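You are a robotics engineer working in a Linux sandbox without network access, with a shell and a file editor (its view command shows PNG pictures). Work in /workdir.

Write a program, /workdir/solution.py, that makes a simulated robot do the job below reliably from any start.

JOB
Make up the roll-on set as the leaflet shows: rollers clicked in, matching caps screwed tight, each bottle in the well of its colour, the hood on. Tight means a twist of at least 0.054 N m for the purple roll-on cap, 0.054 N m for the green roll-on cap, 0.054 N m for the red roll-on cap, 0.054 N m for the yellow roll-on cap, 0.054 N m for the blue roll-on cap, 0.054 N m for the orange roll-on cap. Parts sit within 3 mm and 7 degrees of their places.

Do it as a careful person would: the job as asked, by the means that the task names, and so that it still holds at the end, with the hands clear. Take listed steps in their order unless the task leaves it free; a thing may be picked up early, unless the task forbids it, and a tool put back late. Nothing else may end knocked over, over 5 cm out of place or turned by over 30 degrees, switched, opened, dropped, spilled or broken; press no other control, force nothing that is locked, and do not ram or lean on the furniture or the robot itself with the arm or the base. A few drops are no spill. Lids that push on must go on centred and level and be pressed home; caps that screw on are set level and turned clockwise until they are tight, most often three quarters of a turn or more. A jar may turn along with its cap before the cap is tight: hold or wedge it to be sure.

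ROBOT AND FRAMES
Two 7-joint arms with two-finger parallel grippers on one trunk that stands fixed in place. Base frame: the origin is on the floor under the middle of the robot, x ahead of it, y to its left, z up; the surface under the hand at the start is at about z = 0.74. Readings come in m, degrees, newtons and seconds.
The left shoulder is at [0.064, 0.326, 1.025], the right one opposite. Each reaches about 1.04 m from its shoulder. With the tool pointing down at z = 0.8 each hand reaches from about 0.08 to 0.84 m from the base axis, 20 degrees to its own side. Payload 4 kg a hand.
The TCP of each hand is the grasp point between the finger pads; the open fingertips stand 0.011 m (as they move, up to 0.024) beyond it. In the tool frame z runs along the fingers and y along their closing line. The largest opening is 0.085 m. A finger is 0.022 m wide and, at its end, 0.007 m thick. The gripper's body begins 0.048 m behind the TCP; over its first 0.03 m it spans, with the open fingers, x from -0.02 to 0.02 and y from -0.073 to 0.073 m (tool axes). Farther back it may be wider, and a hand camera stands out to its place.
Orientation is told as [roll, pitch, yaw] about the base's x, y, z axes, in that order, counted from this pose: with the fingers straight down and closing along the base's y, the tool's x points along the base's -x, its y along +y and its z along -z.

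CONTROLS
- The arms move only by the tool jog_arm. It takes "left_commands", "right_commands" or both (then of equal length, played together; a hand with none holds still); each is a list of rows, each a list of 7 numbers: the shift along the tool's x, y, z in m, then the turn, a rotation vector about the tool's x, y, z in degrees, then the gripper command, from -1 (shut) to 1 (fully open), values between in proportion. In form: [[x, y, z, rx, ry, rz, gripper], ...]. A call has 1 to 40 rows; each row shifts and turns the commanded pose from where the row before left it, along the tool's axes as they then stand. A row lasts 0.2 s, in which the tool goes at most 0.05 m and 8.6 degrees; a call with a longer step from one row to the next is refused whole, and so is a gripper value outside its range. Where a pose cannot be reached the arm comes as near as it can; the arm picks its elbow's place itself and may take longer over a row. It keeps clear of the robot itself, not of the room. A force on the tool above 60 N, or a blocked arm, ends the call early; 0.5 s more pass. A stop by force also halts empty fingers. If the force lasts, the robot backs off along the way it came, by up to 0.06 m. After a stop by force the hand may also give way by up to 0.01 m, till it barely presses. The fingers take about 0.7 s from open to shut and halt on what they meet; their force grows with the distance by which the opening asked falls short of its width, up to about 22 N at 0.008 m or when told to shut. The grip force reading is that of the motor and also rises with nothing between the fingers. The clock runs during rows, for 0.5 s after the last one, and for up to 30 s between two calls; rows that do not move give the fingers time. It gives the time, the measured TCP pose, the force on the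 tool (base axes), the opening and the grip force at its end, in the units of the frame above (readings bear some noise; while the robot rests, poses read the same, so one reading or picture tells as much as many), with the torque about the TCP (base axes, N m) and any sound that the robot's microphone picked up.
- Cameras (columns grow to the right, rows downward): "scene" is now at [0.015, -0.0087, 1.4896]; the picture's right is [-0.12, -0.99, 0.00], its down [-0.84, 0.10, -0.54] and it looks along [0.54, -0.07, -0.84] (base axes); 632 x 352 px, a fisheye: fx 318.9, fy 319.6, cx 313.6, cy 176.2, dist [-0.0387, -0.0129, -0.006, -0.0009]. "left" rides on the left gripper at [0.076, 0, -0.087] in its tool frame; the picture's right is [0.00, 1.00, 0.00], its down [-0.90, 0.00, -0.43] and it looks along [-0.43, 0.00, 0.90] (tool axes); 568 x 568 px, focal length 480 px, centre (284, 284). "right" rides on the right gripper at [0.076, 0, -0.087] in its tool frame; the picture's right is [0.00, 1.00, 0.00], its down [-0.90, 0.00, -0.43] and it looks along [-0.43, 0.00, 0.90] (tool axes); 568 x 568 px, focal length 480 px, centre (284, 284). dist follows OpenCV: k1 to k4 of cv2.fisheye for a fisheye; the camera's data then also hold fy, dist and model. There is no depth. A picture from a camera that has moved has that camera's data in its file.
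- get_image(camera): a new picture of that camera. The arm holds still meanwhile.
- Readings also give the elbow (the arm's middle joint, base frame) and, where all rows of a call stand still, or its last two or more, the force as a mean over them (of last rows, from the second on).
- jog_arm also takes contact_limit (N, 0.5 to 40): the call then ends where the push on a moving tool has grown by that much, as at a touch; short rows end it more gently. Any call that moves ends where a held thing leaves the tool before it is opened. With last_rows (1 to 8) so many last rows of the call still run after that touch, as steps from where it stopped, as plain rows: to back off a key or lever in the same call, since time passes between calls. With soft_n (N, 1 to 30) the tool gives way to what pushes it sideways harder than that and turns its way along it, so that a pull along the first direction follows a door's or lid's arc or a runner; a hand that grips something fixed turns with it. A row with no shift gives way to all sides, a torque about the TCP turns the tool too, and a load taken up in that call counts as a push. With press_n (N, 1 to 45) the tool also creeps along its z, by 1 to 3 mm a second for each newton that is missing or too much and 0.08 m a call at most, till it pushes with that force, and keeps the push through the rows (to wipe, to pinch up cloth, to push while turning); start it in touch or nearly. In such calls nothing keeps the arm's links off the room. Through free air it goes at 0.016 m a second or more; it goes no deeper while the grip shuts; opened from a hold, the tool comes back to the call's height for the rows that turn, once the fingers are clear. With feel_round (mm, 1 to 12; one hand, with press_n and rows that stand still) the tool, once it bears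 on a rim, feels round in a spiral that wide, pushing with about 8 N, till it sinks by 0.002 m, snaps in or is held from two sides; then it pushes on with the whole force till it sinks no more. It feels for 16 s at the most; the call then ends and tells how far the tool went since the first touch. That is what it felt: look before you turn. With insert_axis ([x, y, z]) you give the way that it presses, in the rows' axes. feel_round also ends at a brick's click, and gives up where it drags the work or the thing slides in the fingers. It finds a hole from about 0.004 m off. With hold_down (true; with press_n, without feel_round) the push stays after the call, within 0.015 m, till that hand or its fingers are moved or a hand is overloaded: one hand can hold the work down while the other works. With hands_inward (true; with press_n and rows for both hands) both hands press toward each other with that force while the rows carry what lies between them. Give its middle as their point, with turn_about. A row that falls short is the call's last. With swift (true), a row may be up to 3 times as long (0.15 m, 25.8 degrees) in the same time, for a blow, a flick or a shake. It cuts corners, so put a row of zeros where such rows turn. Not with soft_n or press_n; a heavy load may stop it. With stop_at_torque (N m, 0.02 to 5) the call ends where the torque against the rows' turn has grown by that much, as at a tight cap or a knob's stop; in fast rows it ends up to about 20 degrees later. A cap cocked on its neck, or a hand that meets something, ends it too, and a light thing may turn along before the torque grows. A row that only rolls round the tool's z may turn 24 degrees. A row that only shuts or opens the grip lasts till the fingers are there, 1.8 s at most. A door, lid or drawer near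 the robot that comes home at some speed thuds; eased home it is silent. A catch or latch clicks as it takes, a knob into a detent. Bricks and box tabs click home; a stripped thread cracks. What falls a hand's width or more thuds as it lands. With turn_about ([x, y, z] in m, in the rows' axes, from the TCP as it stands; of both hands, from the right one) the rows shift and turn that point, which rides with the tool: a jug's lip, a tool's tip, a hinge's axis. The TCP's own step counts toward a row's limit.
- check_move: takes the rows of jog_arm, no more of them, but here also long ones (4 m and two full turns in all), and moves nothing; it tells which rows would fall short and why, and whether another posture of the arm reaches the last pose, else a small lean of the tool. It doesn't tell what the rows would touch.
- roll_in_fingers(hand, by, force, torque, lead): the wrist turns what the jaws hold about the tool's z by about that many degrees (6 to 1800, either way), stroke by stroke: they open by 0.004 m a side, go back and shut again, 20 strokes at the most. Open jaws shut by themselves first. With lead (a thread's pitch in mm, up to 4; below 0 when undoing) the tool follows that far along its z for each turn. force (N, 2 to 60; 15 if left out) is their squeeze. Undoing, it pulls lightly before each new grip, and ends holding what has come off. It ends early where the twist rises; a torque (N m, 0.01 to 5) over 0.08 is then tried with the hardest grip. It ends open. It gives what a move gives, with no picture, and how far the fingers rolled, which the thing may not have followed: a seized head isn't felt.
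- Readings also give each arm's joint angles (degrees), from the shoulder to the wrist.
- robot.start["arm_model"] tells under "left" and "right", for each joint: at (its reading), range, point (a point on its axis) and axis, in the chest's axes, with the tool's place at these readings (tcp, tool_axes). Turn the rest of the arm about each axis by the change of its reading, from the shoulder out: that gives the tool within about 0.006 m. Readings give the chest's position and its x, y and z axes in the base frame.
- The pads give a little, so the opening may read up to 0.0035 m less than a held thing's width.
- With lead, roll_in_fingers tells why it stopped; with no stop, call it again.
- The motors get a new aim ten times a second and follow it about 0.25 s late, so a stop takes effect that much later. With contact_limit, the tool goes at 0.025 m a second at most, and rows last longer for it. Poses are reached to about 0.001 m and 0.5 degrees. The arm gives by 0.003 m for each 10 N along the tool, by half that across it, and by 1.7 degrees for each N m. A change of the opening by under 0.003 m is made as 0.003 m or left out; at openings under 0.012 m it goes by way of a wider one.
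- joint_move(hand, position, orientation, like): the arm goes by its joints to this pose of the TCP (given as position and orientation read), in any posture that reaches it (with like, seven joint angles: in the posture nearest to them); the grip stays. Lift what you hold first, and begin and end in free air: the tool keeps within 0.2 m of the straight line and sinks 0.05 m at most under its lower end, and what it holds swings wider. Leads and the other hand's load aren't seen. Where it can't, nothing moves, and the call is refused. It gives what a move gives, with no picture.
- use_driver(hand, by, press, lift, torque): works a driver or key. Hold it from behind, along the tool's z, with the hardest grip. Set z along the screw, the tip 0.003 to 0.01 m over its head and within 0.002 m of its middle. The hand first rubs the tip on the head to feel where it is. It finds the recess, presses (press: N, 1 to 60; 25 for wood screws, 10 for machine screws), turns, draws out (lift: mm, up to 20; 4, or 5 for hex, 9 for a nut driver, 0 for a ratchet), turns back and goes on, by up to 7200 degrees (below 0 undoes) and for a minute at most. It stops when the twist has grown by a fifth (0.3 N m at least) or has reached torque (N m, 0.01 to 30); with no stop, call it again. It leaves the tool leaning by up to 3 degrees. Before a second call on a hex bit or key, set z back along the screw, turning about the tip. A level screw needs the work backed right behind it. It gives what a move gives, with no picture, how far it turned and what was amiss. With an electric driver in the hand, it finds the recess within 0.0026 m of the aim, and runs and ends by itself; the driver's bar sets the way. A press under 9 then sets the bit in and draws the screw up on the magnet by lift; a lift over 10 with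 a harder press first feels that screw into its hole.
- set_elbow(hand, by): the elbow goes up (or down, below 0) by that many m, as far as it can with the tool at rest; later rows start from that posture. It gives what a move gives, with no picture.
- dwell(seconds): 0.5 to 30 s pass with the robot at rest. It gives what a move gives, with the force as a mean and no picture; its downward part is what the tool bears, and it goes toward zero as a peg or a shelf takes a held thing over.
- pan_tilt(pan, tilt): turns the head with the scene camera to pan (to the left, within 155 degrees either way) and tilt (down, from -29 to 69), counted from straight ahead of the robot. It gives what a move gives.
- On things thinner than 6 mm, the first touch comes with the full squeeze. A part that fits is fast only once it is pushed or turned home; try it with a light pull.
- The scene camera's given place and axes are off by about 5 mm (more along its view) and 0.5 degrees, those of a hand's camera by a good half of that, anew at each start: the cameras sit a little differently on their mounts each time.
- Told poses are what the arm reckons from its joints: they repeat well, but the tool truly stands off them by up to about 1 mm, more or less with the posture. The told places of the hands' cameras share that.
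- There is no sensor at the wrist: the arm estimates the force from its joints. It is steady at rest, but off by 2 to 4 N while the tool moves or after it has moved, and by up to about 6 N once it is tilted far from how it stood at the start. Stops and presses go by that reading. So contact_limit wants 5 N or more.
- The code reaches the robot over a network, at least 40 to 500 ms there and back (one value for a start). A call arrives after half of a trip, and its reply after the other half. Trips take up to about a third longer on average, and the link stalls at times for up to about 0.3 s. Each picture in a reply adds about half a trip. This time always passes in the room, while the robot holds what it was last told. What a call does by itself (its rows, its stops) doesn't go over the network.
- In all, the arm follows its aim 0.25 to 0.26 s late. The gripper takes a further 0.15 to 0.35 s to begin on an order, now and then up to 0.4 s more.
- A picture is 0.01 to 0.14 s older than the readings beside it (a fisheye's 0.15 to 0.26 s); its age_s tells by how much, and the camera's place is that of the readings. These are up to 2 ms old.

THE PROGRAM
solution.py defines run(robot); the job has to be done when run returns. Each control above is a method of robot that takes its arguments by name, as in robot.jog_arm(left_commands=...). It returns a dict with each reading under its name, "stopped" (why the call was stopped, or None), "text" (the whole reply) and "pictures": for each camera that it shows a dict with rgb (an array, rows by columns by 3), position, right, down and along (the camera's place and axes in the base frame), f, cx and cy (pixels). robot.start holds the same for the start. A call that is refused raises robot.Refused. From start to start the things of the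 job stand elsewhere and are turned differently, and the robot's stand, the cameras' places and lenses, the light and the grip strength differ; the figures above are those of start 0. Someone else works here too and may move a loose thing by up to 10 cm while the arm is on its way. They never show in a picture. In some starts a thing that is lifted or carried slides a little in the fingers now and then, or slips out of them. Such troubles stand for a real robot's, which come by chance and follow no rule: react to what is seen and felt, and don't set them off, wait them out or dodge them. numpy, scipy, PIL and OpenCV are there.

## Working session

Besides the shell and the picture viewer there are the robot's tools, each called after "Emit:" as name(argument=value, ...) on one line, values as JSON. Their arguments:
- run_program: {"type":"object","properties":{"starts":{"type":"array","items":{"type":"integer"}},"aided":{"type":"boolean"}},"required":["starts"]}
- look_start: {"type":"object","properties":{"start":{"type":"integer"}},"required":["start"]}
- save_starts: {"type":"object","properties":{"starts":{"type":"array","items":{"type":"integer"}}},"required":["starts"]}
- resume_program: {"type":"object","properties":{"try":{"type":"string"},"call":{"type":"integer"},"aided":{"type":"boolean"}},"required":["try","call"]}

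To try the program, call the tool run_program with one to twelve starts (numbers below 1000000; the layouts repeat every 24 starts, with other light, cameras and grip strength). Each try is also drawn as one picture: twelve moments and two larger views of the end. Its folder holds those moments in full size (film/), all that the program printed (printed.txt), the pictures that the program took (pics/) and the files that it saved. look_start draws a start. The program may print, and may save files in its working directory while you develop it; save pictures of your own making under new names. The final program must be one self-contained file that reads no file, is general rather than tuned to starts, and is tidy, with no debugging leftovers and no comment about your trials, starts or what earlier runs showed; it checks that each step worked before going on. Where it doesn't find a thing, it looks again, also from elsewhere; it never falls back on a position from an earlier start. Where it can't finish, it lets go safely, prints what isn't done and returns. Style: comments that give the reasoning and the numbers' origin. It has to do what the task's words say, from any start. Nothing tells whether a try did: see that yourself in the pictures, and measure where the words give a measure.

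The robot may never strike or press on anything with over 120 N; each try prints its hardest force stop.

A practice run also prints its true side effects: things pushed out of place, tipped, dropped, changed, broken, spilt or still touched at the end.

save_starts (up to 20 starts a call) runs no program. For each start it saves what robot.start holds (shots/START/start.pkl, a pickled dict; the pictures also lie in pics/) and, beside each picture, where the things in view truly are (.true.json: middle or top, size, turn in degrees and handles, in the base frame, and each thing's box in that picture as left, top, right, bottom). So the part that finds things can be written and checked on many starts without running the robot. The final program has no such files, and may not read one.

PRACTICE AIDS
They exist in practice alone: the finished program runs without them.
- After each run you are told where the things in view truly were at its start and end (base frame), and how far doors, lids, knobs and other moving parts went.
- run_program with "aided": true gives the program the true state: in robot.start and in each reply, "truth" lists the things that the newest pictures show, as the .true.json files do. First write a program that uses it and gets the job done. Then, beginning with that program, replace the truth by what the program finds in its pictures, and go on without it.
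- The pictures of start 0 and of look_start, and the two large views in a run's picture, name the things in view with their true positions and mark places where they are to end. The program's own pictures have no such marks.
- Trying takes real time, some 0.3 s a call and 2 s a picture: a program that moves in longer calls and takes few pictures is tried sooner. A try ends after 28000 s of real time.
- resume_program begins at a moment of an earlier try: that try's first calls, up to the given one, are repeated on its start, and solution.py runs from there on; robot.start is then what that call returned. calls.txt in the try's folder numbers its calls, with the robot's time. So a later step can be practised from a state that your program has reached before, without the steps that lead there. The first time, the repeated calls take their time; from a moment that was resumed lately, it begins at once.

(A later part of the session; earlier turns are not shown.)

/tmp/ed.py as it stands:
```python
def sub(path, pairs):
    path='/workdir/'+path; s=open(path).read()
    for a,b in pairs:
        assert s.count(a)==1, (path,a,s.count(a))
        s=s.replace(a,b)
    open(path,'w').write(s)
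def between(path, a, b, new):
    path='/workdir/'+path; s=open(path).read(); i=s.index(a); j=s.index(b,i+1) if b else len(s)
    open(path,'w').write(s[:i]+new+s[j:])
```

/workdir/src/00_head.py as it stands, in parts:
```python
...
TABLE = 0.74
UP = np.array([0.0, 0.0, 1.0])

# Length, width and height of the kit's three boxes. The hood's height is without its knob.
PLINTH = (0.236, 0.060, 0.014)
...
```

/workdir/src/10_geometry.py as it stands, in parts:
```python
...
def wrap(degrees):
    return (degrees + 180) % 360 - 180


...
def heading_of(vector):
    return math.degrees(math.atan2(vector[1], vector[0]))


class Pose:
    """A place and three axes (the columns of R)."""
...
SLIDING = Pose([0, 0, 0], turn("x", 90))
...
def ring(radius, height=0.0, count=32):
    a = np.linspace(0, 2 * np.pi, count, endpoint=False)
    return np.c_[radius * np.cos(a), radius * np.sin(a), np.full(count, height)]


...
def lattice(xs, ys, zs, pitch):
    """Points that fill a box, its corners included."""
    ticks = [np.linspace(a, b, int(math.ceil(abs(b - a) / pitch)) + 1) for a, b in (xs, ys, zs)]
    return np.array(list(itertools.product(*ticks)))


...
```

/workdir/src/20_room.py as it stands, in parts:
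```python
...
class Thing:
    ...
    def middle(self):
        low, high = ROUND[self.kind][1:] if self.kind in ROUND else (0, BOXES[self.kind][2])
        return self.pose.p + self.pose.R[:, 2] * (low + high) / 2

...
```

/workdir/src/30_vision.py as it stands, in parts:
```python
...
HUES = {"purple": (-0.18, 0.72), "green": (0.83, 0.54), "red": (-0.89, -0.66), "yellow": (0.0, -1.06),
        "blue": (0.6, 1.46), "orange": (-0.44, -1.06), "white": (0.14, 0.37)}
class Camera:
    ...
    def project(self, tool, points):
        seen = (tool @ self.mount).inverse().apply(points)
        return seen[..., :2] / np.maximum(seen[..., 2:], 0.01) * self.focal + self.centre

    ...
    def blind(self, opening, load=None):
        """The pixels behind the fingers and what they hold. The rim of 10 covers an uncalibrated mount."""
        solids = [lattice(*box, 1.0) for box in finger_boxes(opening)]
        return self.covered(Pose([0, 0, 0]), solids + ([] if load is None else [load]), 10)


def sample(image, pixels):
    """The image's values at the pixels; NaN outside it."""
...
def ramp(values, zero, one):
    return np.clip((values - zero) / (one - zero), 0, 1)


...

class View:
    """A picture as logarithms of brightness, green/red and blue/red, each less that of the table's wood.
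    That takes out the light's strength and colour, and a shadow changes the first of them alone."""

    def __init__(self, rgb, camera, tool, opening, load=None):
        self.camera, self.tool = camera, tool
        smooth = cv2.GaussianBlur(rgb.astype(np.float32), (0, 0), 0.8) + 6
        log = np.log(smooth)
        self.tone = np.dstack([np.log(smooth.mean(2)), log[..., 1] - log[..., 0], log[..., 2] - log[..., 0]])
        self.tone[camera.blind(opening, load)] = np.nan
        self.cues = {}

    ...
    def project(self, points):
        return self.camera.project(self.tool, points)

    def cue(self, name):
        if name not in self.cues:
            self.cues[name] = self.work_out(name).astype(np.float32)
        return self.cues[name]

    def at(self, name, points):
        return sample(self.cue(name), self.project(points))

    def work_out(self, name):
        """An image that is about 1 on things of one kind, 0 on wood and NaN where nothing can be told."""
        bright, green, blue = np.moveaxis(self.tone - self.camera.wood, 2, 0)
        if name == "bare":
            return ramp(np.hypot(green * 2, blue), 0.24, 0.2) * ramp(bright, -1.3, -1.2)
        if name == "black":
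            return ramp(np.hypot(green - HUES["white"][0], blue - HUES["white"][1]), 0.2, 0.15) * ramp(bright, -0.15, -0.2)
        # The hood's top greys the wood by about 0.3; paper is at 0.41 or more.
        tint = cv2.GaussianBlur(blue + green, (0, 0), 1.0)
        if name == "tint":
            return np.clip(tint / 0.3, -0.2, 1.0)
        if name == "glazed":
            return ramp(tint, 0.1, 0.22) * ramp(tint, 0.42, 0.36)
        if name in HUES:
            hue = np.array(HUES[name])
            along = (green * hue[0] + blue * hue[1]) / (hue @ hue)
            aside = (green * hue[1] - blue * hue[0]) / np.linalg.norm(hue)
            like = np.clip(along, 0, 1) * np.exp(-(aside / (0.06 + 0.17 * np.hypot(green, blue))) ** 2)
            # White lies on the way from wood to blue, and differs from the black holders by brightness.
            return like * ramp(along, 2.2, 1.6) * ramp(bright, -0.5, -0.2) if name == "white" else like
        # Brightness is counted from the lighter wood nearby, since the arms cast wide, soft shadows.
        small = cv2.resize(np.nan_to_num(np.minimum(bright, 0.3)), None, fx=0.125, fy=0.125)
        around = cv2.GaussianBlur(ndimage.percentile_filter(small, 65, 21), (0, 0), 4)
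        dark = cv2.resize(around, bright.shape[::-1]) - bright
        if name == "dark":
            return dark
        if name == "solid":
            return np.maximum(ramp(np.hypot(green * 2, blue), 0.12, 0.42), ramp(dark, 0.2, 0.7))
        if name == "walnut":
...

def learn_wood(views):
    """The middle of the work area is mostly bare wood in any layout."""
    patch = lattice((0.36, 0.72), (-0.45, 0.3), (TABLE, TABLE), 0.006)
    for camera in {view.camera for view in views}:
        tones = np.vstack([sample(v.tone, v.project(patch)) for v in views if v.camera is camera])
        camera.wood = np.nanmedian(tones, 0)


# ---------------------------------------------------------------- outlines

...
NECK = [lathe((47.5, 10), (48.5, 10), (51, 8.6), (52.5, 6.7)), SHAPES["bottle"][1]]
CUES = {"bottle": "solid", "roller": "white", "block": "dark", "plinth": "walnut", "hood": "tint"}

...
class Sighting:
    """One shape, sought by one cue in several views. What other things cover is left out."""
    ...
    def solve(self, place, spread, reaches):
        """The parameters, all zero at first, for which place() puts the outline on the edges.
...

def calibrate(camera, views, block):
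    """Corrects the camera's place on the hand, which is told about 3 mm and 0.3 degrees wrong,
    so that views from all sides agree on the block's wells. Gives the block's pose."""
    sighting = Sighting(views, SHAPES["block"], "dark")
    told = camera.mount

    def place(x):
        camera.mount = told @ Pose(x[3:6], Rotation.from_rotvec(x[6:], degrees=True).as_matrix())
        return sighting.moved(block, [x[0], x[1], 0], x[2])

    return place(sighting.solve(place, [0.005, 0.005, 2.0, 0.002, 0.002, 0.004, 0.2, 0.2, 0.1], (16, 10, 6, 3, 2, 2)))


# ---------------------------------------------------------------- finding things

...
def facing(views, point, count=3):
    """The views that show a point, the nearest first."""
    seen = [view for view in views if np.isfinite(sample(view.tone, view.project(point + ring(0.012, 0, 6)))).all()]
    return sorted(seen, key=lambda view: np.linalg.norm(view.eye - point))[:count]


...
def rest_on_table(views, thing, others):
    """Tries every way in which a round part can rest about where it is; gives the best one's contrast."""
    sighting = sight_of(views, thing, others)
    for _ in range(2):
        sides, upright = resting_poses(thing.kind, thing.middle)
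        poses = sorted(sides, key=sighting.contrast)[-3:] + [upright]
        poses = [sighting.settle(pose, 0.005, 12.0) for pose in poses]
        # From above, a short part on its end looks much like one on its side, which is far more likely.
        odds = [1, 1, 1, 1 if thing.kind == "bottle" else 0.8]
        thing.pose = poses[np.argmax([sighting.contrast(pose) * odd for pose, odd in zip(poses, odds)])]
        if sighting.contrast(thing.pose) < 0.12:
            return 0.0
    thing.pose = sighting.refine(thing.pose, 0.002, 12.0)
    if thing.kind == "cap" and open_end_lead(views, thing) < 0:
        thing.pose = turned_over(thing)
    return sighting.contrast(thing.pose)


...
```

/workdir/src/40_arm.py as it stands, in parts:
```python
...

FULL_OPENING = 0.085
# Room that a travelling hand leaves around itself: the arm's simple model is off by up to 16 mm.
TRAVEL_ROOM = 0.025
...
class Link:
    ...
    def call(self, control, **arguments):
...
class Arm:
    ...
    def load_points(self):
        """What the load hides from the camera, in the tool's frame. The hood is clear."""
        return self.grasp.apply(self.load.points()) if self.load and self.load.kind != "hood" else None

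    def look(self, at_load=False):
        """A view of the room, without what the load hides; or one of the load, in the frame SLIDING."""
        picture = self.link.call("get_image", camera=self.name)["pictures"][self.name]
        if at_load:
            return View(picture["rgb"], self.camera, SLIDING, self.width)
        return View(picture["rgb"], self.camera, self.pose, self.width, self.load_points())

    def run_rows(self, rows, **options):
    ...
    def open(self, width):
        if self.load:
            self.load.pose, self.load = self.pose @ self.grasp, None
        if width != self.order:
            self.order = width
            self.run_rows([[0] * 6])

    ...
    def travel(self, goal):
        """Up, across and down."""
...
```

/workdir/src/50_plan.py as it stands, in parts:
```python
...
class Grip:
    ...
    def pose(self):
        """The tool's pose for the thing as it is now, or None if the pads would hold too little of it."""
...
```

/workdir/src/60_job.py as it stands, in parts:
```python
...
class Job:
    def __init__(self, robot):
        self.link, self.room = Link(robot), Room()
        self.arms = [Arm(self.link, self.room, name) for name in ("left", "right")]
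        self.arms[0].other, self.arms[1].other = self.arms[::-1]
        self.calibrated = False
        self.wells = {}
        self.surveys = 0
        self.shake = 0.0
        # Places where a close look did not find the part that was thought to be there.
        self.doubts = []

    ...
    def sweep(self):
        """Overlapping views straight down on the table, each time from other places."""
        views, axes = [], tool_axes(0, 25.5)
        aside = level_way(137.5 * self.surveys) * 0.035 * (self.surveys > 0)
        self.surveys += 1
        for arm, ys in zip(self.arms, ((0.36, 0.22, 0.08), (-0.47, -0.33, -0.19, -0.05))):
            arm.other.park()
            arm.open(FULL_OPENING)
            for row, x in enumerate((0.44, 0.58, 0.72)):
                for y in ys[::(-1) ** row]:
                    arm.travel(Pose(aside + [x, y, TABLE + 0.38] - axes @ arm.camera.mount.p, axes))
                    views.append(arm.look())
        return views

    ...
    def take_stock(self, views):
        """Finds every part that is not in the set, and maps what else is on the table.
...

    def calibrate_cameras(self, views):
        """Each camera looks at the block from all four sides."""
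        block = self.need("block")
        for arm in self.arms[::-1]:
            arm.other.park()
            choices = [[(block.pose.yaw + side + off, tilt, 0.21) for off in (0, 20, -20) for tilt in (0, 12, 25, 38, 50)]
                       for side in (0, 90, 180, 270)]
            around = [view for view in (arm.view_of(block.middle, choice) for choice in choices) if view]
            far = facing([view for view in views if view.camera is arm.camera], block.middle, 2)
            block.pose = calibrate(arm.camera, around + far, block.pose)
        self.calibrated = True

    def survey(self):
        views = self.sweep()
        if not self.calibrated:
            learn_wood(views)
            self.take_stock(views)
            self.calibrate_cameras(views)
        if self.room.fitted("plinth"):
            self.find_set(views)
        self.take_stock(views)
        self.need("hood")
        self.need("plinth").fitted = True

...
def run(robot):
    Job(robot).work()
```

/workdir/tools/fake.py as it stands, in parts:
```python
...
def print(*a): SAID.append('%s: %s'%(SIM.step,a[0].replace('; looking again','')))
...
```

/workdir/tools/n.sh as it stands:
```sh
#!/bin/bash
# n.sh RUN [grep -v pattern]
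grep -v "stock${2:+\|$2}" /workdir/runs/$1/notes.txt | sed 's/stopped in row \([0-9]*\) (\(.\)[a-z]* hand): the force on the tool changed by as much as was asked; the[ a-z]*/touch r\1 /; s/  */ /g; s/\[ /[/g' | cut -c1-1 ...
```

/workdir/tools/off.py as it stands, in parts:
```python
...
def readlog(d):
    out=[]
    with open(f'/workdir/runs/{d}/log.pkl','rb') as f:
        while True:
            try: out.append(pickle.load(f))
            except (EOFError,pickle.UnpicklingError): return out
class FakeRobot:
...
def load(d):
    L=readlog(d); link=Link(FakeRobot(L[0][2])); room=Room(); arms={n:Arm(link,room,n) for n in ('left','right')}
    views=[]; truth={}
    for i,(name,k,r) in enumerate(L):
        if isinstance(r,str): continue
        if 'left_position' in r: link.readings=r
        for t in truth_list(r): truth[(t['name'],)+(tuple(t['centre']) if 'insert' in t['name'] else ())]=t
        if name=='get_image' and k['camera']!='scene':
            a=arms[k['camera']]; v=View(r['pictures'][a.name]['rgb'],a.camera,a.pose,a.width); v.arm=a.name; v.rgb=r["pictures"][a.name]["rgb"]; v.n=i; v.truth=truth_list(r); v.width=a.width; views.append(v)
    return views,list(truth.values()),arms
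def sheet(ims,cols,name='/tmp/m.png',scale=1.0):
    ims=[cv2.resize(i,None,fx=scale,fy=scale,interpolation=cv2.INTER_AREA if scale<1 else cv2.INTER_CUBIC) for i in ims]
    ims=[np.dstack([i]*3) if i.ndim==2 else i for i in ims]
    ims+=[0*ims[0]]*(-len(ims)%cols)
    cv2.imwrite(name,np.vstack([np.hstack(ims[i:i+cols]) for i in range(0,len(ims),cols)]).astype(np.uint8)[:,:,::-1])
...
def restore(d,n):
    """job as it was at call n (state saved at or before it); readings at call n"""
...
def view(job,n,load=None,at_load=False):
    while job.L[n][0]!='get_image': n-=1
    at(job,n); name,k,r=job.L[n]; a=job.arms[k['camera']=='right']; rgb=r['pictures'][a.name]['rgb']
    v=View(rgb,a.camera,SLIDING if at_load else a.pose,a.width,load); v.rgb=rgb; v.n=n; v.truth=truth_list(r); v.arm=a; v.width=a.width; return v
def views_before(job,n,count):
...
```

```bash
cd /workdir; cat > /tmp/rl2.py <<'E'
exec(open('/workdir/tools/off.py').read())
import re
for d in sys.argv[1:]:
    L=readlog(d); s=''
    for i,(n,k,r) in enumerate(L):
        if n=='roll_in_fingers' and not isinstance(r,str):
            h=k['hand']; p=L[i-1][2]
            if L[i-1][0]!=n: s+='\n%s %d %s yaw %.0f j7 %.0f: '%(d[4:],i,h[0],p[h+'_orientation'][2],p[h+'_joint angles'][6])
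            s+='[%s/%s %.0fs %+.0f%s] '%(r.get('fingers rolled'),r.get('strokes'),r['t']-p['t'],wrap(r[h+'_orientation'][2]-p[h+'_orientation'][2]),(' '+r['stopped'][4:9]) if r['stopped'] else '')
    print(s,end='')
E
python /tmp/rl2.py 022_start3 022_start2 022_start9 022_start4 | cut -c1-230
```

```text
start3 1083 l yaw 150 j7 -0: [360.0/4 32s +0] [360.0/4 32s -0] [2.0/2 11s -7 twist] [2.0/2 11s -9 twist] 
start3 1130 r yaw -150 j7 2: [360.0/4 32s +0] [261.0/4 28s -38 twist] [2.0/2 11s -1 twist] 
start3 1168 r yaw -150 j7 6: [360.0/3 22s +180] [322.0/4 38s +85 twist] [2.0/2 11s -6 twist] 
start3 1207 r yaw -165 j7 -6: [360.0/4 32s -0] [312.0/4 29s -87 twist] [2.0/2 12s -8 twist] 
start3 1245 r yaw -165 j7 -3: [360.0/3 23s -180] [312.0/4 39s +82 twist] [2.0/2 12s -10 twist] 
start3 1287 r yaw -165 j7 -0: [360.0/3 22s -180] [271.0/4 38s +123 twist] [2.0/2 12s -8 twist] 
start2 1062 l yaw 150 j7 5: [360.0/4 32s +0] [341.0/5 39s -1 twist] [2.0/2 12s -6 twist] 
start2 1099 l yaw 150 j7 2: [340.0/3 48s +15 grip ] [0.0/0 2s +0 jaws ] [0.0/0 2s +0 jaws ] [0.0/0 2s +0 jaws ] [0.0/0 2s +0 jaws ] [0.0/0 2s +0 jaws ] 
start2 1220 l yaw 150 j7 3: [360.0/4 33s +0] [2.0/2 12s -9 twist] [2.0/2 11s -6 twist] 
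start2 1269 r yaw -150 j7 4: [360.0/4 34s -0] [209.0/4 28s +8 twist] [2.0/2 12s -5 twist] 
start2 1306 r yaw -150 j7 6: [360.0/4 33s +0] [350.0/5 39s -2 twist] [2.0/2 12s -6 twist] 
start2 1347 r yaw -165 j7 -6: [360.0/4 33s +0] [302.0/4 30s -99 twist] [2.0/2 12s -4 twist] 
start2 1384 r yaw -165 j7 -3: [360.0/4 32s +0] [351.0/5 39s +1 twist] [2.0/2 11s -3 twist] 
start9 1114 r yaw -150 j7 5: [360.0/3 22s -180] [322.0/4 39s +59 twist] [2.0/2 11s -7 twist] 
start9 1152 r yaw -165 j7 -6: [360.0/4 32s -0] [351.0/5 38s +8 twist] [2.0/2 12s -9 twist] 
start9 1190 r yaw -165 j7 -4: [360.0/3 23s -180] [322.0/4 38s +85 twist] [2.0/2 11s -6 twist] 
start9 1230 r yaw -165 j7 -0: [360.0/3 22s +180] [296.0/4 39s +110 twist] [2.0/2 12s -8 twist] 
start9 1269 r yaw -165 j7 4: [360.0/3 23s +180] [324.0/4 39s +82 twist] [2.0/2 12s -3 twist] 
start9 1310 r yaw -165 j7 7: [360.0/3 23s -180] [299.0/4 39s +110 twist] [2.0/2 12s -10 twist] 
start4 1266 l yaw 150 j7 -2: [360.0/3 22s +180] [360.0/3 32s +0] [2.0/2 21s +176 twist] [2.0/2 12s -8 twist] 
start4 1312 r yaw -150 j7 1: [360.0/4 33s +0] [312.0/4 30s -110 twist] [2.0/2 12s -6 twist] 
start4 1349 r yaw -150 j7 4: [360.0/3 23s +180] [322.0/4 39s +70 twist] [2.0/2 12s -4 twist] 
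start4 1389 r yaw -165 j7 -7: [360.0/4 32s +0] [312.0/4 30s -103 twist] [1.0/2 12s -3 twist] 
start4 1431 r yaw -165 j7 -4: [360.0/3 24s +180] [322.0/4 39s +83 twist] [2.0/2 12s -4 twist] 
start4 1470 r yaw -165 j7 -1: [360.0/3 23s -180] [323.0/4 40s +58 twist] [2.0/2 12s -6 twist] 
```

```bash
cd /workdir; ls shots | tr '\n' ' '; python - <<'E'
import json,glob,collections
for s in range(24):
    T={}
    for f in glob.glob(f'/workdir/shots/{s}/**/*.true.json',recursive=True):
        d=json.load(open(f)); d=d['things'] if isinstance(d,dict) else d
        for t in d: T[t['name'],tuple(t['centre'])]=t
    print(s,[ (k[1]) for k in T if 'plinth' in k[0]],'rollers z',[k[1][2] for k in T if 'insert' in k[0]],'caps z',[k[1][2] for k in T if 'roll-on cap' in k[0]])
E
tools/n.sh 022_start9 | tail -60 | cut -c1-130
```

```text
0 1 10 11 2 3 4 5 6 7 8 9 0 [(0.635, 0.033, 0.747)] rollers z [0.747, 0.746, 0.746, 0.746, 0.746, 0.747] caps z [0.75]
1 [(0.7, -0.075, 0.747)] rollers z [0.746, 0.746, 0.746, 0.746, 0.746, 0.746] caps z [0.75]
2 [(0.675, -0.04, 0.747)] rollers z [0.746, 0.746, 0.746, 0.746, 0.746, 0.746] caps z [0.75]
3 [(0.641, -0.084, 0.747)] rollers z [0.746, 0.746, 0.746, 0.746] caps z [0.75, 0.75, 0.75]
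4 [(0.605, -0.086, 0.747)] rollers z [0.746, 0.747, 0.746, 0.746, 0.746, 0.746] caps z [0.75]
5 [(0.629, 0.002, 0.747)] rollers z [0.746, 0.746, 0.746, 0.746, 0.746] caps z [0.75, 0.75]
6 [(0.734, -0.067, 0.747)] rollers z [0.747, 0.746, 0.746, 0.746, 0.746, 0.746] caps z [0.75]
7 [(0.625, 0.01, 0.747)] rollers z [0.746, 0.746, 0.746, 0.746, 0.746, 0.747] caps z [0.75]
8 [(0.689, 0.025, 0.747)] rollers z [0.746, 0.746, 0.746, 0.746, 0.746, 0.746] caps z [0.75]
9 [(0.626, -0.159, 0.747)] rollers z [0.746, 0.746, 0.746, 0.746, 0.746] caps z [0.75, 0.75]
10 [(0.625, -0.09, 0.747)] rollers z [0.746, 0.746, 0.746, 0.746, 0.746] caps z [0.75, 0.75]
11 [(0.672, -0.123, 0.747)] rollers z [0.746, 0.746, 0.746, 0.746, 0.746] caps z [0.75, 0.75]
12 [] rollers z [] caps z []
13 [] rollers z [] caps z []
14 [] rollers z [] caps z []
15 [] rollers z [] caps z []
16 [] rollers z [] caps z []
17 [] rollers z [] caps z []
18 [] rollers z [] caps z []
19 [] rollers z [] caps z []
20 [] rollers z [] caps z []
21 [] rollers z [] caps z []
22 [] rollers z [] caps z []
23 [] rollers z [] caps z []
tighten cap orange (call 1279, t=2682, real 3062, cpu 194)
 align [1286] moved [-0.2 -0.8] yaw 0.00 contrast 0.73 err [-1. -0.9 -0. ] tilt 0
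 align [1301] moved [1.7 0.1] yaw -0.00 contrast 0.74 err [0.7 0.2 -0. ] tilt 0
 [1311 roll_in_fingers] the twist at the wrist rose to the torque asked for z=0.8474 F=[1.0, -1.0, 0.8] 299.0
 [1312 roll_in_fingers] the twist at the wrist rose to the torque asked for z=0.8475 F=[-0.1, 0.2, 0.5] 2.0
fit hood None (call 1320, t=2809, real 3198, cpu 195)
 align [1332] moved [-5.5 -1.4] yaw 3.10 contrast 0.49 err [-0.3 -1. 0. ] yaw -0.3 tilt 0
 plan hood (0.361,0.159) right (0, 0, 0) cost 0.0
 locate [1338] hood contrast 0.48 err [0. -0.5 -9.2] yaw 0.4 tilt 0
 !! [1352] the set is not where it was
 > the set is not where it was; looking again
survey (call 1362, t=2886, real 3240, cpu 197)
 missed ['orange bottle']
fit hood None (call 1435, t=3007, real 3321, cpu 214)
 align [1440] moved [0.6 1.5] yaw 0.07 contrast 0.39 err [1. 2.1 0. ] yaw -0.2 tilt 0
 plan hood (0.375,0.160) right (180, 0, 0) cost 0.8
 !! [1447] the hood is not where it was
 > the hood is not where it was; looking again
survey (call 1450, t=3053, real 3343, cpu 215)
 missed []
fit hood None (call 1521, t=3162, real 3418, cpu 228)
 !! [1521] no hand can bring the hood to its place
 > no hand can bring the hood to its place; looking again
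survey (call 1524, t=3184, real 3430, cpu 229)
 missed []
fit hood None (call 1597, t=3303, real 3507, cpu 238)
 align [1602] moved [0.5 5.5] yaw -0.02 contrast 0.35 err [1. 6. 0.] yaw -0.3 tilt 0
 plan hood (0.361,0.159) right (0, 0, 0) cost 0.8
 locate [1608] hood contrast 0.48 err [0. -0.1 -9.1] yaw 0.0 tilt 0
 inhand [1625] w=0.0179 c0 0.79 c 0.87 shift [-0. 0. -1.2] spin -0.3 | err [0.1 1. -9.2] yaw 0.7 tilt 0
 [1633 jog_arm] touch r34 =0.8939 F=[1.1, -0.1, -1.1] 
 [1634 jog_arm] touch r4 =0.8939 F=[1.4, 0.1, -1.0] 
 [1639 jog_arm] touch r34 =0.8941 F=[0.2, 0.2, -0.6] 
 [1640 jog_arm] touch r4 =0.8941 F=[0.4, 0.2, -0.8] 
 [1645 jog_arm] touch r34 =0.8942 F=[-1.1, -0.8, -1.3] 
 [1646 jog_arm] touch r3 =0.8942 F=[-0.9, -1.1, -1.4] 
 [1651 jog_arm] touch r34 =0.8939 F=[-0.3, -0.3, -1.2] 
 [1652 jog_arm] touch r4 =0.8939 F=[0.0, -0.1, -1.6] 
 [1657 jog_arm] touch r34 =0.8939 F=[0.5, -1.7, -1.7] 
 [1658 jog_arm] touch r4 =0.8939 F=[0.5, -2.0, -1.6] 
 [1665 jog_arm] touch r34 =0.8939 F=[0.4, -1.1, -1.7] 
 [1666 jog_arm] touch r4 =0.8938 F=[0.1, -0.6, -0.5] 
 !! [1668] the hood does not go in
 > the hood does not go in; looking again
survey (call 1679, t=3494, real 3617, cpu 240)
 missed []
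fit hood None (call 1750, t=3592, real 3679, cpu 251)
 align [1755] moved [-0.5 0.3] yaw 0.07 contrast 0.45 err [-0.3 0.2 0. ] yaw -0.2 tilt 0
 plan hood (0.381,0.160) right (345, 0, 0) cost 0.7
 !! [1761] the hood is not where it was
 > the hood is not where it was; looking again
survey (call 1764, t=3631, real 3697, cpu 252)
 missed ['yellow bottle']
fit hood None (call 1835, t=3744, real 3766, cpu 266)
 align [1840] moved [0.5 1.4] yaw 0.05 contrast 0.41 err [1.2 0.9 0. ] yaw -0.2 tilt 0
 plan hood (0.361,0.159) right (285, 0, 0) cost 0.5
 locate [1846] hood contrast 0.35 err [-0.2 0.8 -8.9] yaw -0.2 tilt 0
 inhand [1862] w=0.0171 c0 0.18 c 0.34 shift [1.9 0. -2.8] spin -0.4 | err [0.9 0.6 -9.6] yaw 0.1 tilt 0
 [1870 jog_arm] touch r6 =0.8713 F=[-0.2, -1.8, -0.2] 
 lowered [1870] [0.2 0.1 0.3]
```

```bash
cd /workdir; cat > /tmp/nk.py <<'E'
exec(open('/workdir/tools/off.py').read())
job=restore('021_start0',200); L=job.L; ns=[i for i,l in enumerate(L) if l[0]=='get_image'][:21]
p=np.array([0.783,-0.237,0.747]); V=facing([view(job,n) for n in ns],p,4); ims=[]
for v in V:
    u=v.project(p[None])[0].astype(int); im=np.pad(v.rgb,((120,120),(120,120),(0,0)))[u[1]:u[1]+240,u[0]:u[0]+240]; ims.append(im); print(v.eye)
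sheet(ims,2,scale=2)
print([ (str(t),t.middle,heading_of(t.pose.R[:,2])) for t in job.room.things if np.linalg.norm(t.middle-p)<0.12])
f=job.room.foreign; H=(f<=0).sum(2)*5
xs=range(int((0.70-0.22)/0.005),int((0.85-0.22)/0.005),2); ys=range(int((-0.20+0.66)/0.005),int((-0.33+0.66)/0.005),-2)
print('     ',*['%4d'%(1000*(-0.66+y*0.005)) for y in ys])
for x in xs[::-1]: print('%5d'%(1000*(0.22+x*0.005)),*['%4d'%H[x,y] for y in ys])
E
OMP_NUM_THREADS=1 python /tmp/nk.py
```

```text
[ 0.7202 -0.1925  1.1211]
[ 0.7202 -0.3322  1.1214]
[ 0.7205 -0.0516  1.1212]
[ 0.5813 -0.1919  1.1208]
[('roller', array([ 0.7644, -0.156 ,  0.7467]), 137.1944068083186), ('roller', array([ 0.7832, -0.2405,  0.7467]), -93.40088774031668)]
      -200 -210 -220 -230 -240 -250 -260 -270 -280 -290 -300 -310 -320
  840  120  120  120  120  120  120  120  270  270  270  270  270  270
  830   90   90   90   90   90   90   90  270  270  270  270  270  270
  820   65   65   65   65   65   65   65  270  270  270  270  270  270
  809   35   35   35   35   35   35   35  255  255  255  255  255  255
  799   50    0    0    0    0    0    0  230  230  230  230  230  230
  790    0    0    0    0    0    0    0  200  200  200  200  200  200
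  780    0    0    0    0    0    0    0  175  175  175  175  175  175
  770    0    0    0    0    0    0    0  145  145  145  145  145  145
  760    0    0    0    0    0    0    0  120  120  120  120  120  120
  750    0    0    0    0    0    0    0   90   90   90   90   90   90
  740    0    0    0    0    0    0    0   65   65   65   65   65   65
  730    0    0    0    0    0    0    0   35   35   35   35   35   35
  720    0    0    0    0    0    0    0    0    0    0    0    0    0
  710    0    0    0    0    0    0    0    0    0    0    0    0    0
  700    0    0    0    0    0    0    0    0    0    0    0    0    0
```

View /tmp/m.png

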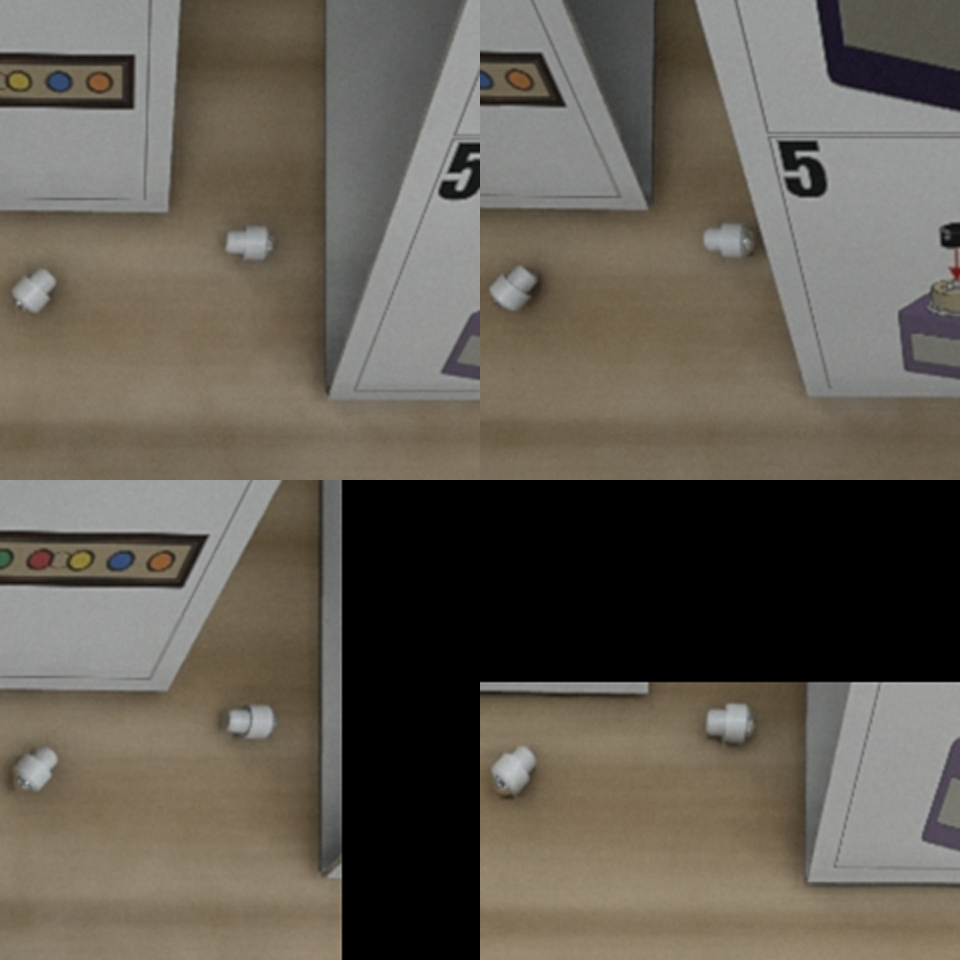

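```bash
cd /workdir; cp -r src /tmp/src_022; cat > /tmp/e1.py <<'E'
exec(open('/tmp/ed.py').read())
V='src/30_vision.py'
sub(V,[
('''        """The pixels behind the fingers and what they hold. The rim of 10 covers an uncalibrated mount."""''',
 '''        """The pixels behind the fingers and what they hold. The rim of 10 allows for the links' rough shape."""'''),
('''class View:
    """A picture as''','''def likeness(tone, colour):
    """How much a tone, counted from the wood's, is like a colour: 1 for the colour itself, 0 for wood and other colours."""
    bright, green, blue = np.moveaxis(tone, -1, 0)
    hue = np.array(HUES[colour])
    along = (green * hue[0] + blue * hue[1]) / (hue @ hue)
    aside = (green * hue[1] - blue * hue[0]) / np.linalg.norm(hue)
    like = np.clip(along, 0, 1) * np.exp(-(aside / (0.06 + 0.17 * np.hypot(green, blue))) ** 2)
    # White lies on the way from wood to blue, and differs from the black holders by brightness.
    return like * ramp(along, 2.2, 1.6) * ramp(bright, -0.5, -0.2) if colour == "white" else like


class View:
    """A picture as'''),
('''    def __init__(self, rgb, camera, tool, opening, load=None):''','''    def __init__(self, rgb, camera, tool, blind=False):'''),
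('''        self.tone[camera.blind(opening, load)] = np.nan
''','''        self.tone[blind] = np.nan
'''),
('''        if name not in self.cues:
            self.cues[name] = self.work_out(name).astype(np.float32)
        return self.cues[name]

    def at(self, name, points):
        return sample(self.cue(name), self.project(points))
''','''        """The last three are kept, which bounds the memory that a survey takes."""
        image = self.cues.pop(name) if name in self.cues else self.work_out(name).astype(np.float32)
        self.cues = dict([*self.cues.items(), (name, image)][-3:])
        return image

    def at(self, name, points):
        if name in HUES:
            return likeness(sample(self.tone, self.project(points)) - self.camera.wood, name)
        return sample(self.cue(name), self.project(points))
'''),
('''        bright, green, blue = np.moveaxis(self.tone - self.camera.wood, 2, 0)
        if name == "bare":''','''        if name in HUES:
            return likeness(self.tone - self.camera.wood, name)
        bright, green, blue = np.moveaxis(self.tone - self.camera.wood, 2, 0)
        if name == "shade":
            return 1 - np.exp(bright)
        if name == "bare":'''),
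])
between(V,'''        if name in HUES:
            hue = np.array(HUES[name])''','''        # Brightness is counted from the lighter''','')
between(V,'def learn_wood(views):','# ---------------------------------------------------------------- outlines','')
sub(V,[('''CUES = {"bottle"''','''# The rubber pads of the open fingers, in tool axes: 22 x 37 mm, 1.6 mm thick, the tips' corners rounded by 5 mm.
PAD_EDGE = np.r_[ring(0.0049, 0, 24)[:7, :2] + [0.006, 0.0061], [[0.0109, -0.0263]]]
PADS = [np.array([[0.0004 + x * flip, y * side, z] for x, z in PAD_EDGE for flip in (1, -1) for y in (0.0425, 0.0441)])
        for side in (1, -1)]
CUES = {"bottle"''')])
between(V,'def calibrate(camera, views, block):','# ---------------------------------------------------------------- finding things','''def calibrate(camera, shots):
    """Takes pictures of the table, each with the pose of the open hand. The table's middle is mostly bare wood.
    The camera's place on the hand is told about 3 mm and 0.3 degrees wrong; the pads show it ten times better,
    and in the mean of the pictures they stand before an even ground."""
    patch = lattice((0.36, 0.72), (-0.45, 0.3), (TABLE, TABLE), 0.006)
    tones = [sample(View(rgb, camera, tool, camera.blind(FULL_OPENING)).tone, camera.project(tool, patch)) for rgb, tool in shots]
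    camera.wood = np.nanmedian(np.vstack(tones), 0)
    hand, told = Pose([0, 0, 0]), camera.mount
    sighting = Sighting([View(np.mean([rgb for rgb, _ in shots], 0), camera, hand)], PADS, "shade")
    for spin, reaches in ((0.0, (40, 30, 20, 12, 8)), (1.0, (6, 4, 2, 2, 2))):
        def place(x, first=camera.mount):
            camera.mount = Pose([0, 0, 0], Rotation.from_rotvec(x[3:], degrees=True).as_matrix()) @ (first + x[:3])
            return hand

        place(sighting.solve(place, [0.005] * 3 + [spin] * 3, reaches))
    if np.linalg.norm(camera.mount.p - told.p) > 0.015:
        print("a camera does not make out its fingers; its told place is used")
        camera.mount = told


''')
sub(V,[('''        poses = sorted(sides, key=sighting.contrast)[-3:] + [upright]
''','''        # A roller does not stay on its narrow plug.
        poses = sorted(sides, key=sighting.contrast)[-3:] + [upright] * (thing.kind != "roller")
''')])
sub('src/40_arm.py',[('FULL_OPENING = 0.085\n',''),
('''    def look(self, at_load=False):
        """A view of the room, without what the load hides; or one of the load, in the frame SLIDING."""
        picture = self.link.call("get_image", camera=self.name)["pictures"][self.name]
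        if at_load:
            return View(picture["rgb"], self.camera, SLIDING, self.width)
        return View(picture["rgb"], self.camera, self.pose, self.width, self.load_points())
''','''    def picture(self):
        return self.link.call("get_image", camera=self.name)["pictures"][self.name]["rgb"]

    def look(self, at_load=False):
        """A view of the room, without what the load hides; or one of the load, in the frame SLIDING."""
        if at_load:
            return View(self.picture(), self.camera, SLIDING, self.camera.blind(self.width))
        return View(self.picture(), self.camera, self.pose, self.camera.blind(self.width, self.load_points()))
''')])
sub('src/00_head.py',[('UP = np.array([0.0, 0.0, 1.0])\n','UP = np.array([0.0, 0.0, 1.0])\nFULL_OPENING = 0.085\n')])
J='src/60_job.py'
sub(J,[('        self.calibrated = False\n',''),
('''            for row, x in enumerate((0.44, 0.58, 0.72)):
                for y in ys[::(-1) ** row]:
                    arm.travel(Pose(aside + [x, y, TABLE + 0.38] - axes @ arm.camera.mount.p, axes))
                    views.append(arm.look())
''','''            shots = []
            for row, x in enumerate((0.39, 0.555, 0.72)):
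                for y in ys[::(-1) ** row]:
                    arm.travel(Pose(aside + [x, y, TABLE + 0.38] - axes @ arm.camera.mount.p, axes))
                    shots.append((arm.picture(), arm.pose))
            if arm.camera.wood is None:
                calibrate(arm.camera, shots)
            views += [View(rgb, arm.camera, tool, arm.camera.blind(FULL_OPENING)) for rgb, tool in shots]
'''),
('''        if not self.calibrated:
            learn_wood(views)
            self.take_stock(views)
            self.calibrate_cameras(views)
''','')])
between(J,'    def calibrate_cameras(self, views):','    def survey(self):','')
sub('tools/off.py',[("v=View(rgb,a.camera,SLIDING if at_load else a.pose,a.width,load)","v=View(rgb,a.camera,SLIDING if at_load else a.pose,a.camera.blind(a.width,load))"),
("a.camera,a.pose,a.width); v.arm","a.camera,a.pose,a.camera.blind(a.width)); v.arm")])
E
python /tmp/e1.py; cat > /tmp/b3.py <<'E'
exec(open('/workdir/tools/off.py').read())
import resource
KEY={'block':'well block','roller':'insert','cap':'roll-on cap','bottle':'roll-on bottle','hood':'display hood','plinth':'plinth'}
def first_views(d):
    L=readlog(d); job=Job(FakeRobot(L[0][2])); job.L=L; ns=[i for i,l in enumerate(L) if l[0]=='get_image'][:21]
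    for a in job.arms:
        shots=[]
        for n in ns:
            if L[n][1]['camera']==a.name: at(job,n); shots.append((L[n][2]['pictures'][a.name]['rgb'],a.pose))
        calibrate(a.camera,shots)
    V=[view(job,n) for n in ns]; job.L=None
    return job,V
if __name__=='__main__':
  M=pickle.load(open('/tmp/mounts.pkl','rb'))
  for d in sys.argv[1:]:
    job,V=first_views(d); t0=time.process_time(); job.take_stock(V); T={(t['name'],tuple(t['centre'])):t for v in V for t in v.truth}; bad=[]
    for t in job.room.things:
        c=[x for x in T.values() if KEY[t.kind] in x['name'] and (t.colour or '') in x['name']]
        e=min([1000*np.linalg.norm((t.middle-x['centre'])[:2]) for x in c],default=-1)
        if not 0<=e<2.5: bad.append((str(t),round(e,1),np.round(t.middle[:2],3).tolist()))
    print(d,len(job.room.things),'%.0fs'%(time.process_time()-t0),'MB',resource.getrusage(0).ru_maxrss//1024,bad,[np.round(1000*(a.camera.mount.p-M[d,a.name][0]),2).tolist() for a in job.arms if (d,a.name) in M],flush=True)
E
OMP_NUM_THREADS=1 python /tmp/b3.py 022_start1 022_start6 022_start2 022_start3 022_start4 022_start8 022_start9 022_start11 021_start10 021_start5 021_start0
```

```text
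022_start1 21 46s MB 418 [] []
022_start6 21 37s MB 474 [] []
022_start2 21 33s MB 625 [('yellow cap', -1, [0.774, -0.209]), ('orange cap', -1, [0.464, -0.036])] [[0.4, 0.03, 0.68], [0.42, 0.01, 0.7]]
022_start3 20 33s MB 626 [] [[0.41, -0.01, 0.7], [0.4, 0.02, 0.68]]
022_start4 20 33s MB 633 [('blue cap', -1, [0.331, -0.253]), ('orange cap', -1, [0.53, 0.097])] [[0.41, -0.01, 0.69], [0.41, 0.01, 0.68]]
022_start8 21 33s MB 702 [('roller', np.float64(2.9), [0.783, -0.155])] [[0.45, 0.01, 0.71], [0.42, -0.02, 0.69]]
022_start9 21 34s MB 721 [] [[0.43, 0.01, 0.69], [0.45, 0.02, 0.72]]
022_start11 20 33s MB 721 [] [[0.41, 0.0, 0.7], [0.44, 0.02, 0.72]]
021_start10 21 33s MB 721 [] [[0.39, -0.02, 0.67], [0.46, -0.05, 0.71]]
021_start5 21 35s MB 721 [] [[0.41, -0.0, 0.69], [0.43, -0.0, 0.69]]
021_start0 21 35s MB 721 [] [[0.45, -0.02, 0.72], [0.45, -0.01, 0.72]]
```

```bash
cd /workdir; cat > /tmp/pr.py <<'E'
exec(open('/tmp/b3.py').read().split("if __name__")[0])
import cProfile,pstats
job,V=first_views('022_start1'); print(resource.getrusage(0).ru_maxrss//1024)
cProfile.run('job.take_stock(V)','/tmp/prof'); print(resource.getrusage(0).ru_maxrss//1024); pstats.Stats('/tmp/prof').sort_stats('cumtime').print_stats(22)
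E
OMP_NUM_THREADS=1 python /tmp/pr.py | cut -c1-140 | grep -v "^$"
```

```text
199
418
Fri Dec 25 07:12:48 2026    /tmp/prof
         5125393 function calls (5125377 primitive calls) in 40.423 seconds
   Ordered by: cumulative time
   List reduced from 368 to 22 due to restriction <22>
   ncalls  tottime  percall  cumtime  percall filename:lineno(function)
        1    0.000    0.000   40.423   40.423 {built-in method builtins.exec}
        1    0.000    0.000   40.423   40.423 <string>:1(<module>)
        1    0.002    0.002   40.423   40.423 /workdir/src/60_job.py:82(take_stock)
       16    0.000    0.000   38.254    2.391 /workdir/src/60_job.py:93(keep)
        8    0.006    0.001   20.910    2.614 /workdir/src/30_vision.py:475(find_round)
        3    0.001    0.000   17.323    5.774 /workdir/src/60_job.py:106(<lambda>)
        3    0.049    0.016   17.322    5.774 /workdir/src/30_vision.py:355(find_box)
      309    0.216    0.001   14.165    0.046 /workdir/src/30_vision.py:325(stand_out)
     1236   13.690    0.011   13.690    0.011 {filter2D}
       58    0.008    0.000   13.595    0.234 /workdir/src/30_vision.py:456(rest_on_table)
        6    0.000    0.000    9.819    1.636 /workdir/src/60_job.py:111(<lambda>)
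        1    0.000    0.000    9.819    9.819 /workdir/src/60_job.py:109(<lambda>)
    11550    0.483    0.000    8.768    0.001 /workdir/src/30_vision.py:195(profiles)
        6    0.000    0.000    7.196    1.199 /workdir/src/60_job.py:108(<lambda>)
     8719    2.081    0.000    7.116    0.001 /workdir/src/30_vision.py:151(outline)
     2214    0.167    0.000    6.966    0.003 /workdir/src/30_vision.py:202(contrast)
      730    0.299    0.000    6.904    0.009 /workdir/src/30_vision.py:179(uncovered)
       19    0.006    0.000    6.193    0.326 /workdir/src/30_vision.py:318(layers)
      931    0.019    0.000    5.956    0.006 /workdir/src/30_vision.py:87(cue)
        9    0.009    0.001    5.875    0.653 /workdir/src/30_vision.py:341(spots)
      343    1.470    0.004    5.871    0.017 /workdir/src/30_vision.py:98(work_out)
      421    2.005    0.005    5.708    0.014 /workdir/src/30_vision.py:219(settle)
```

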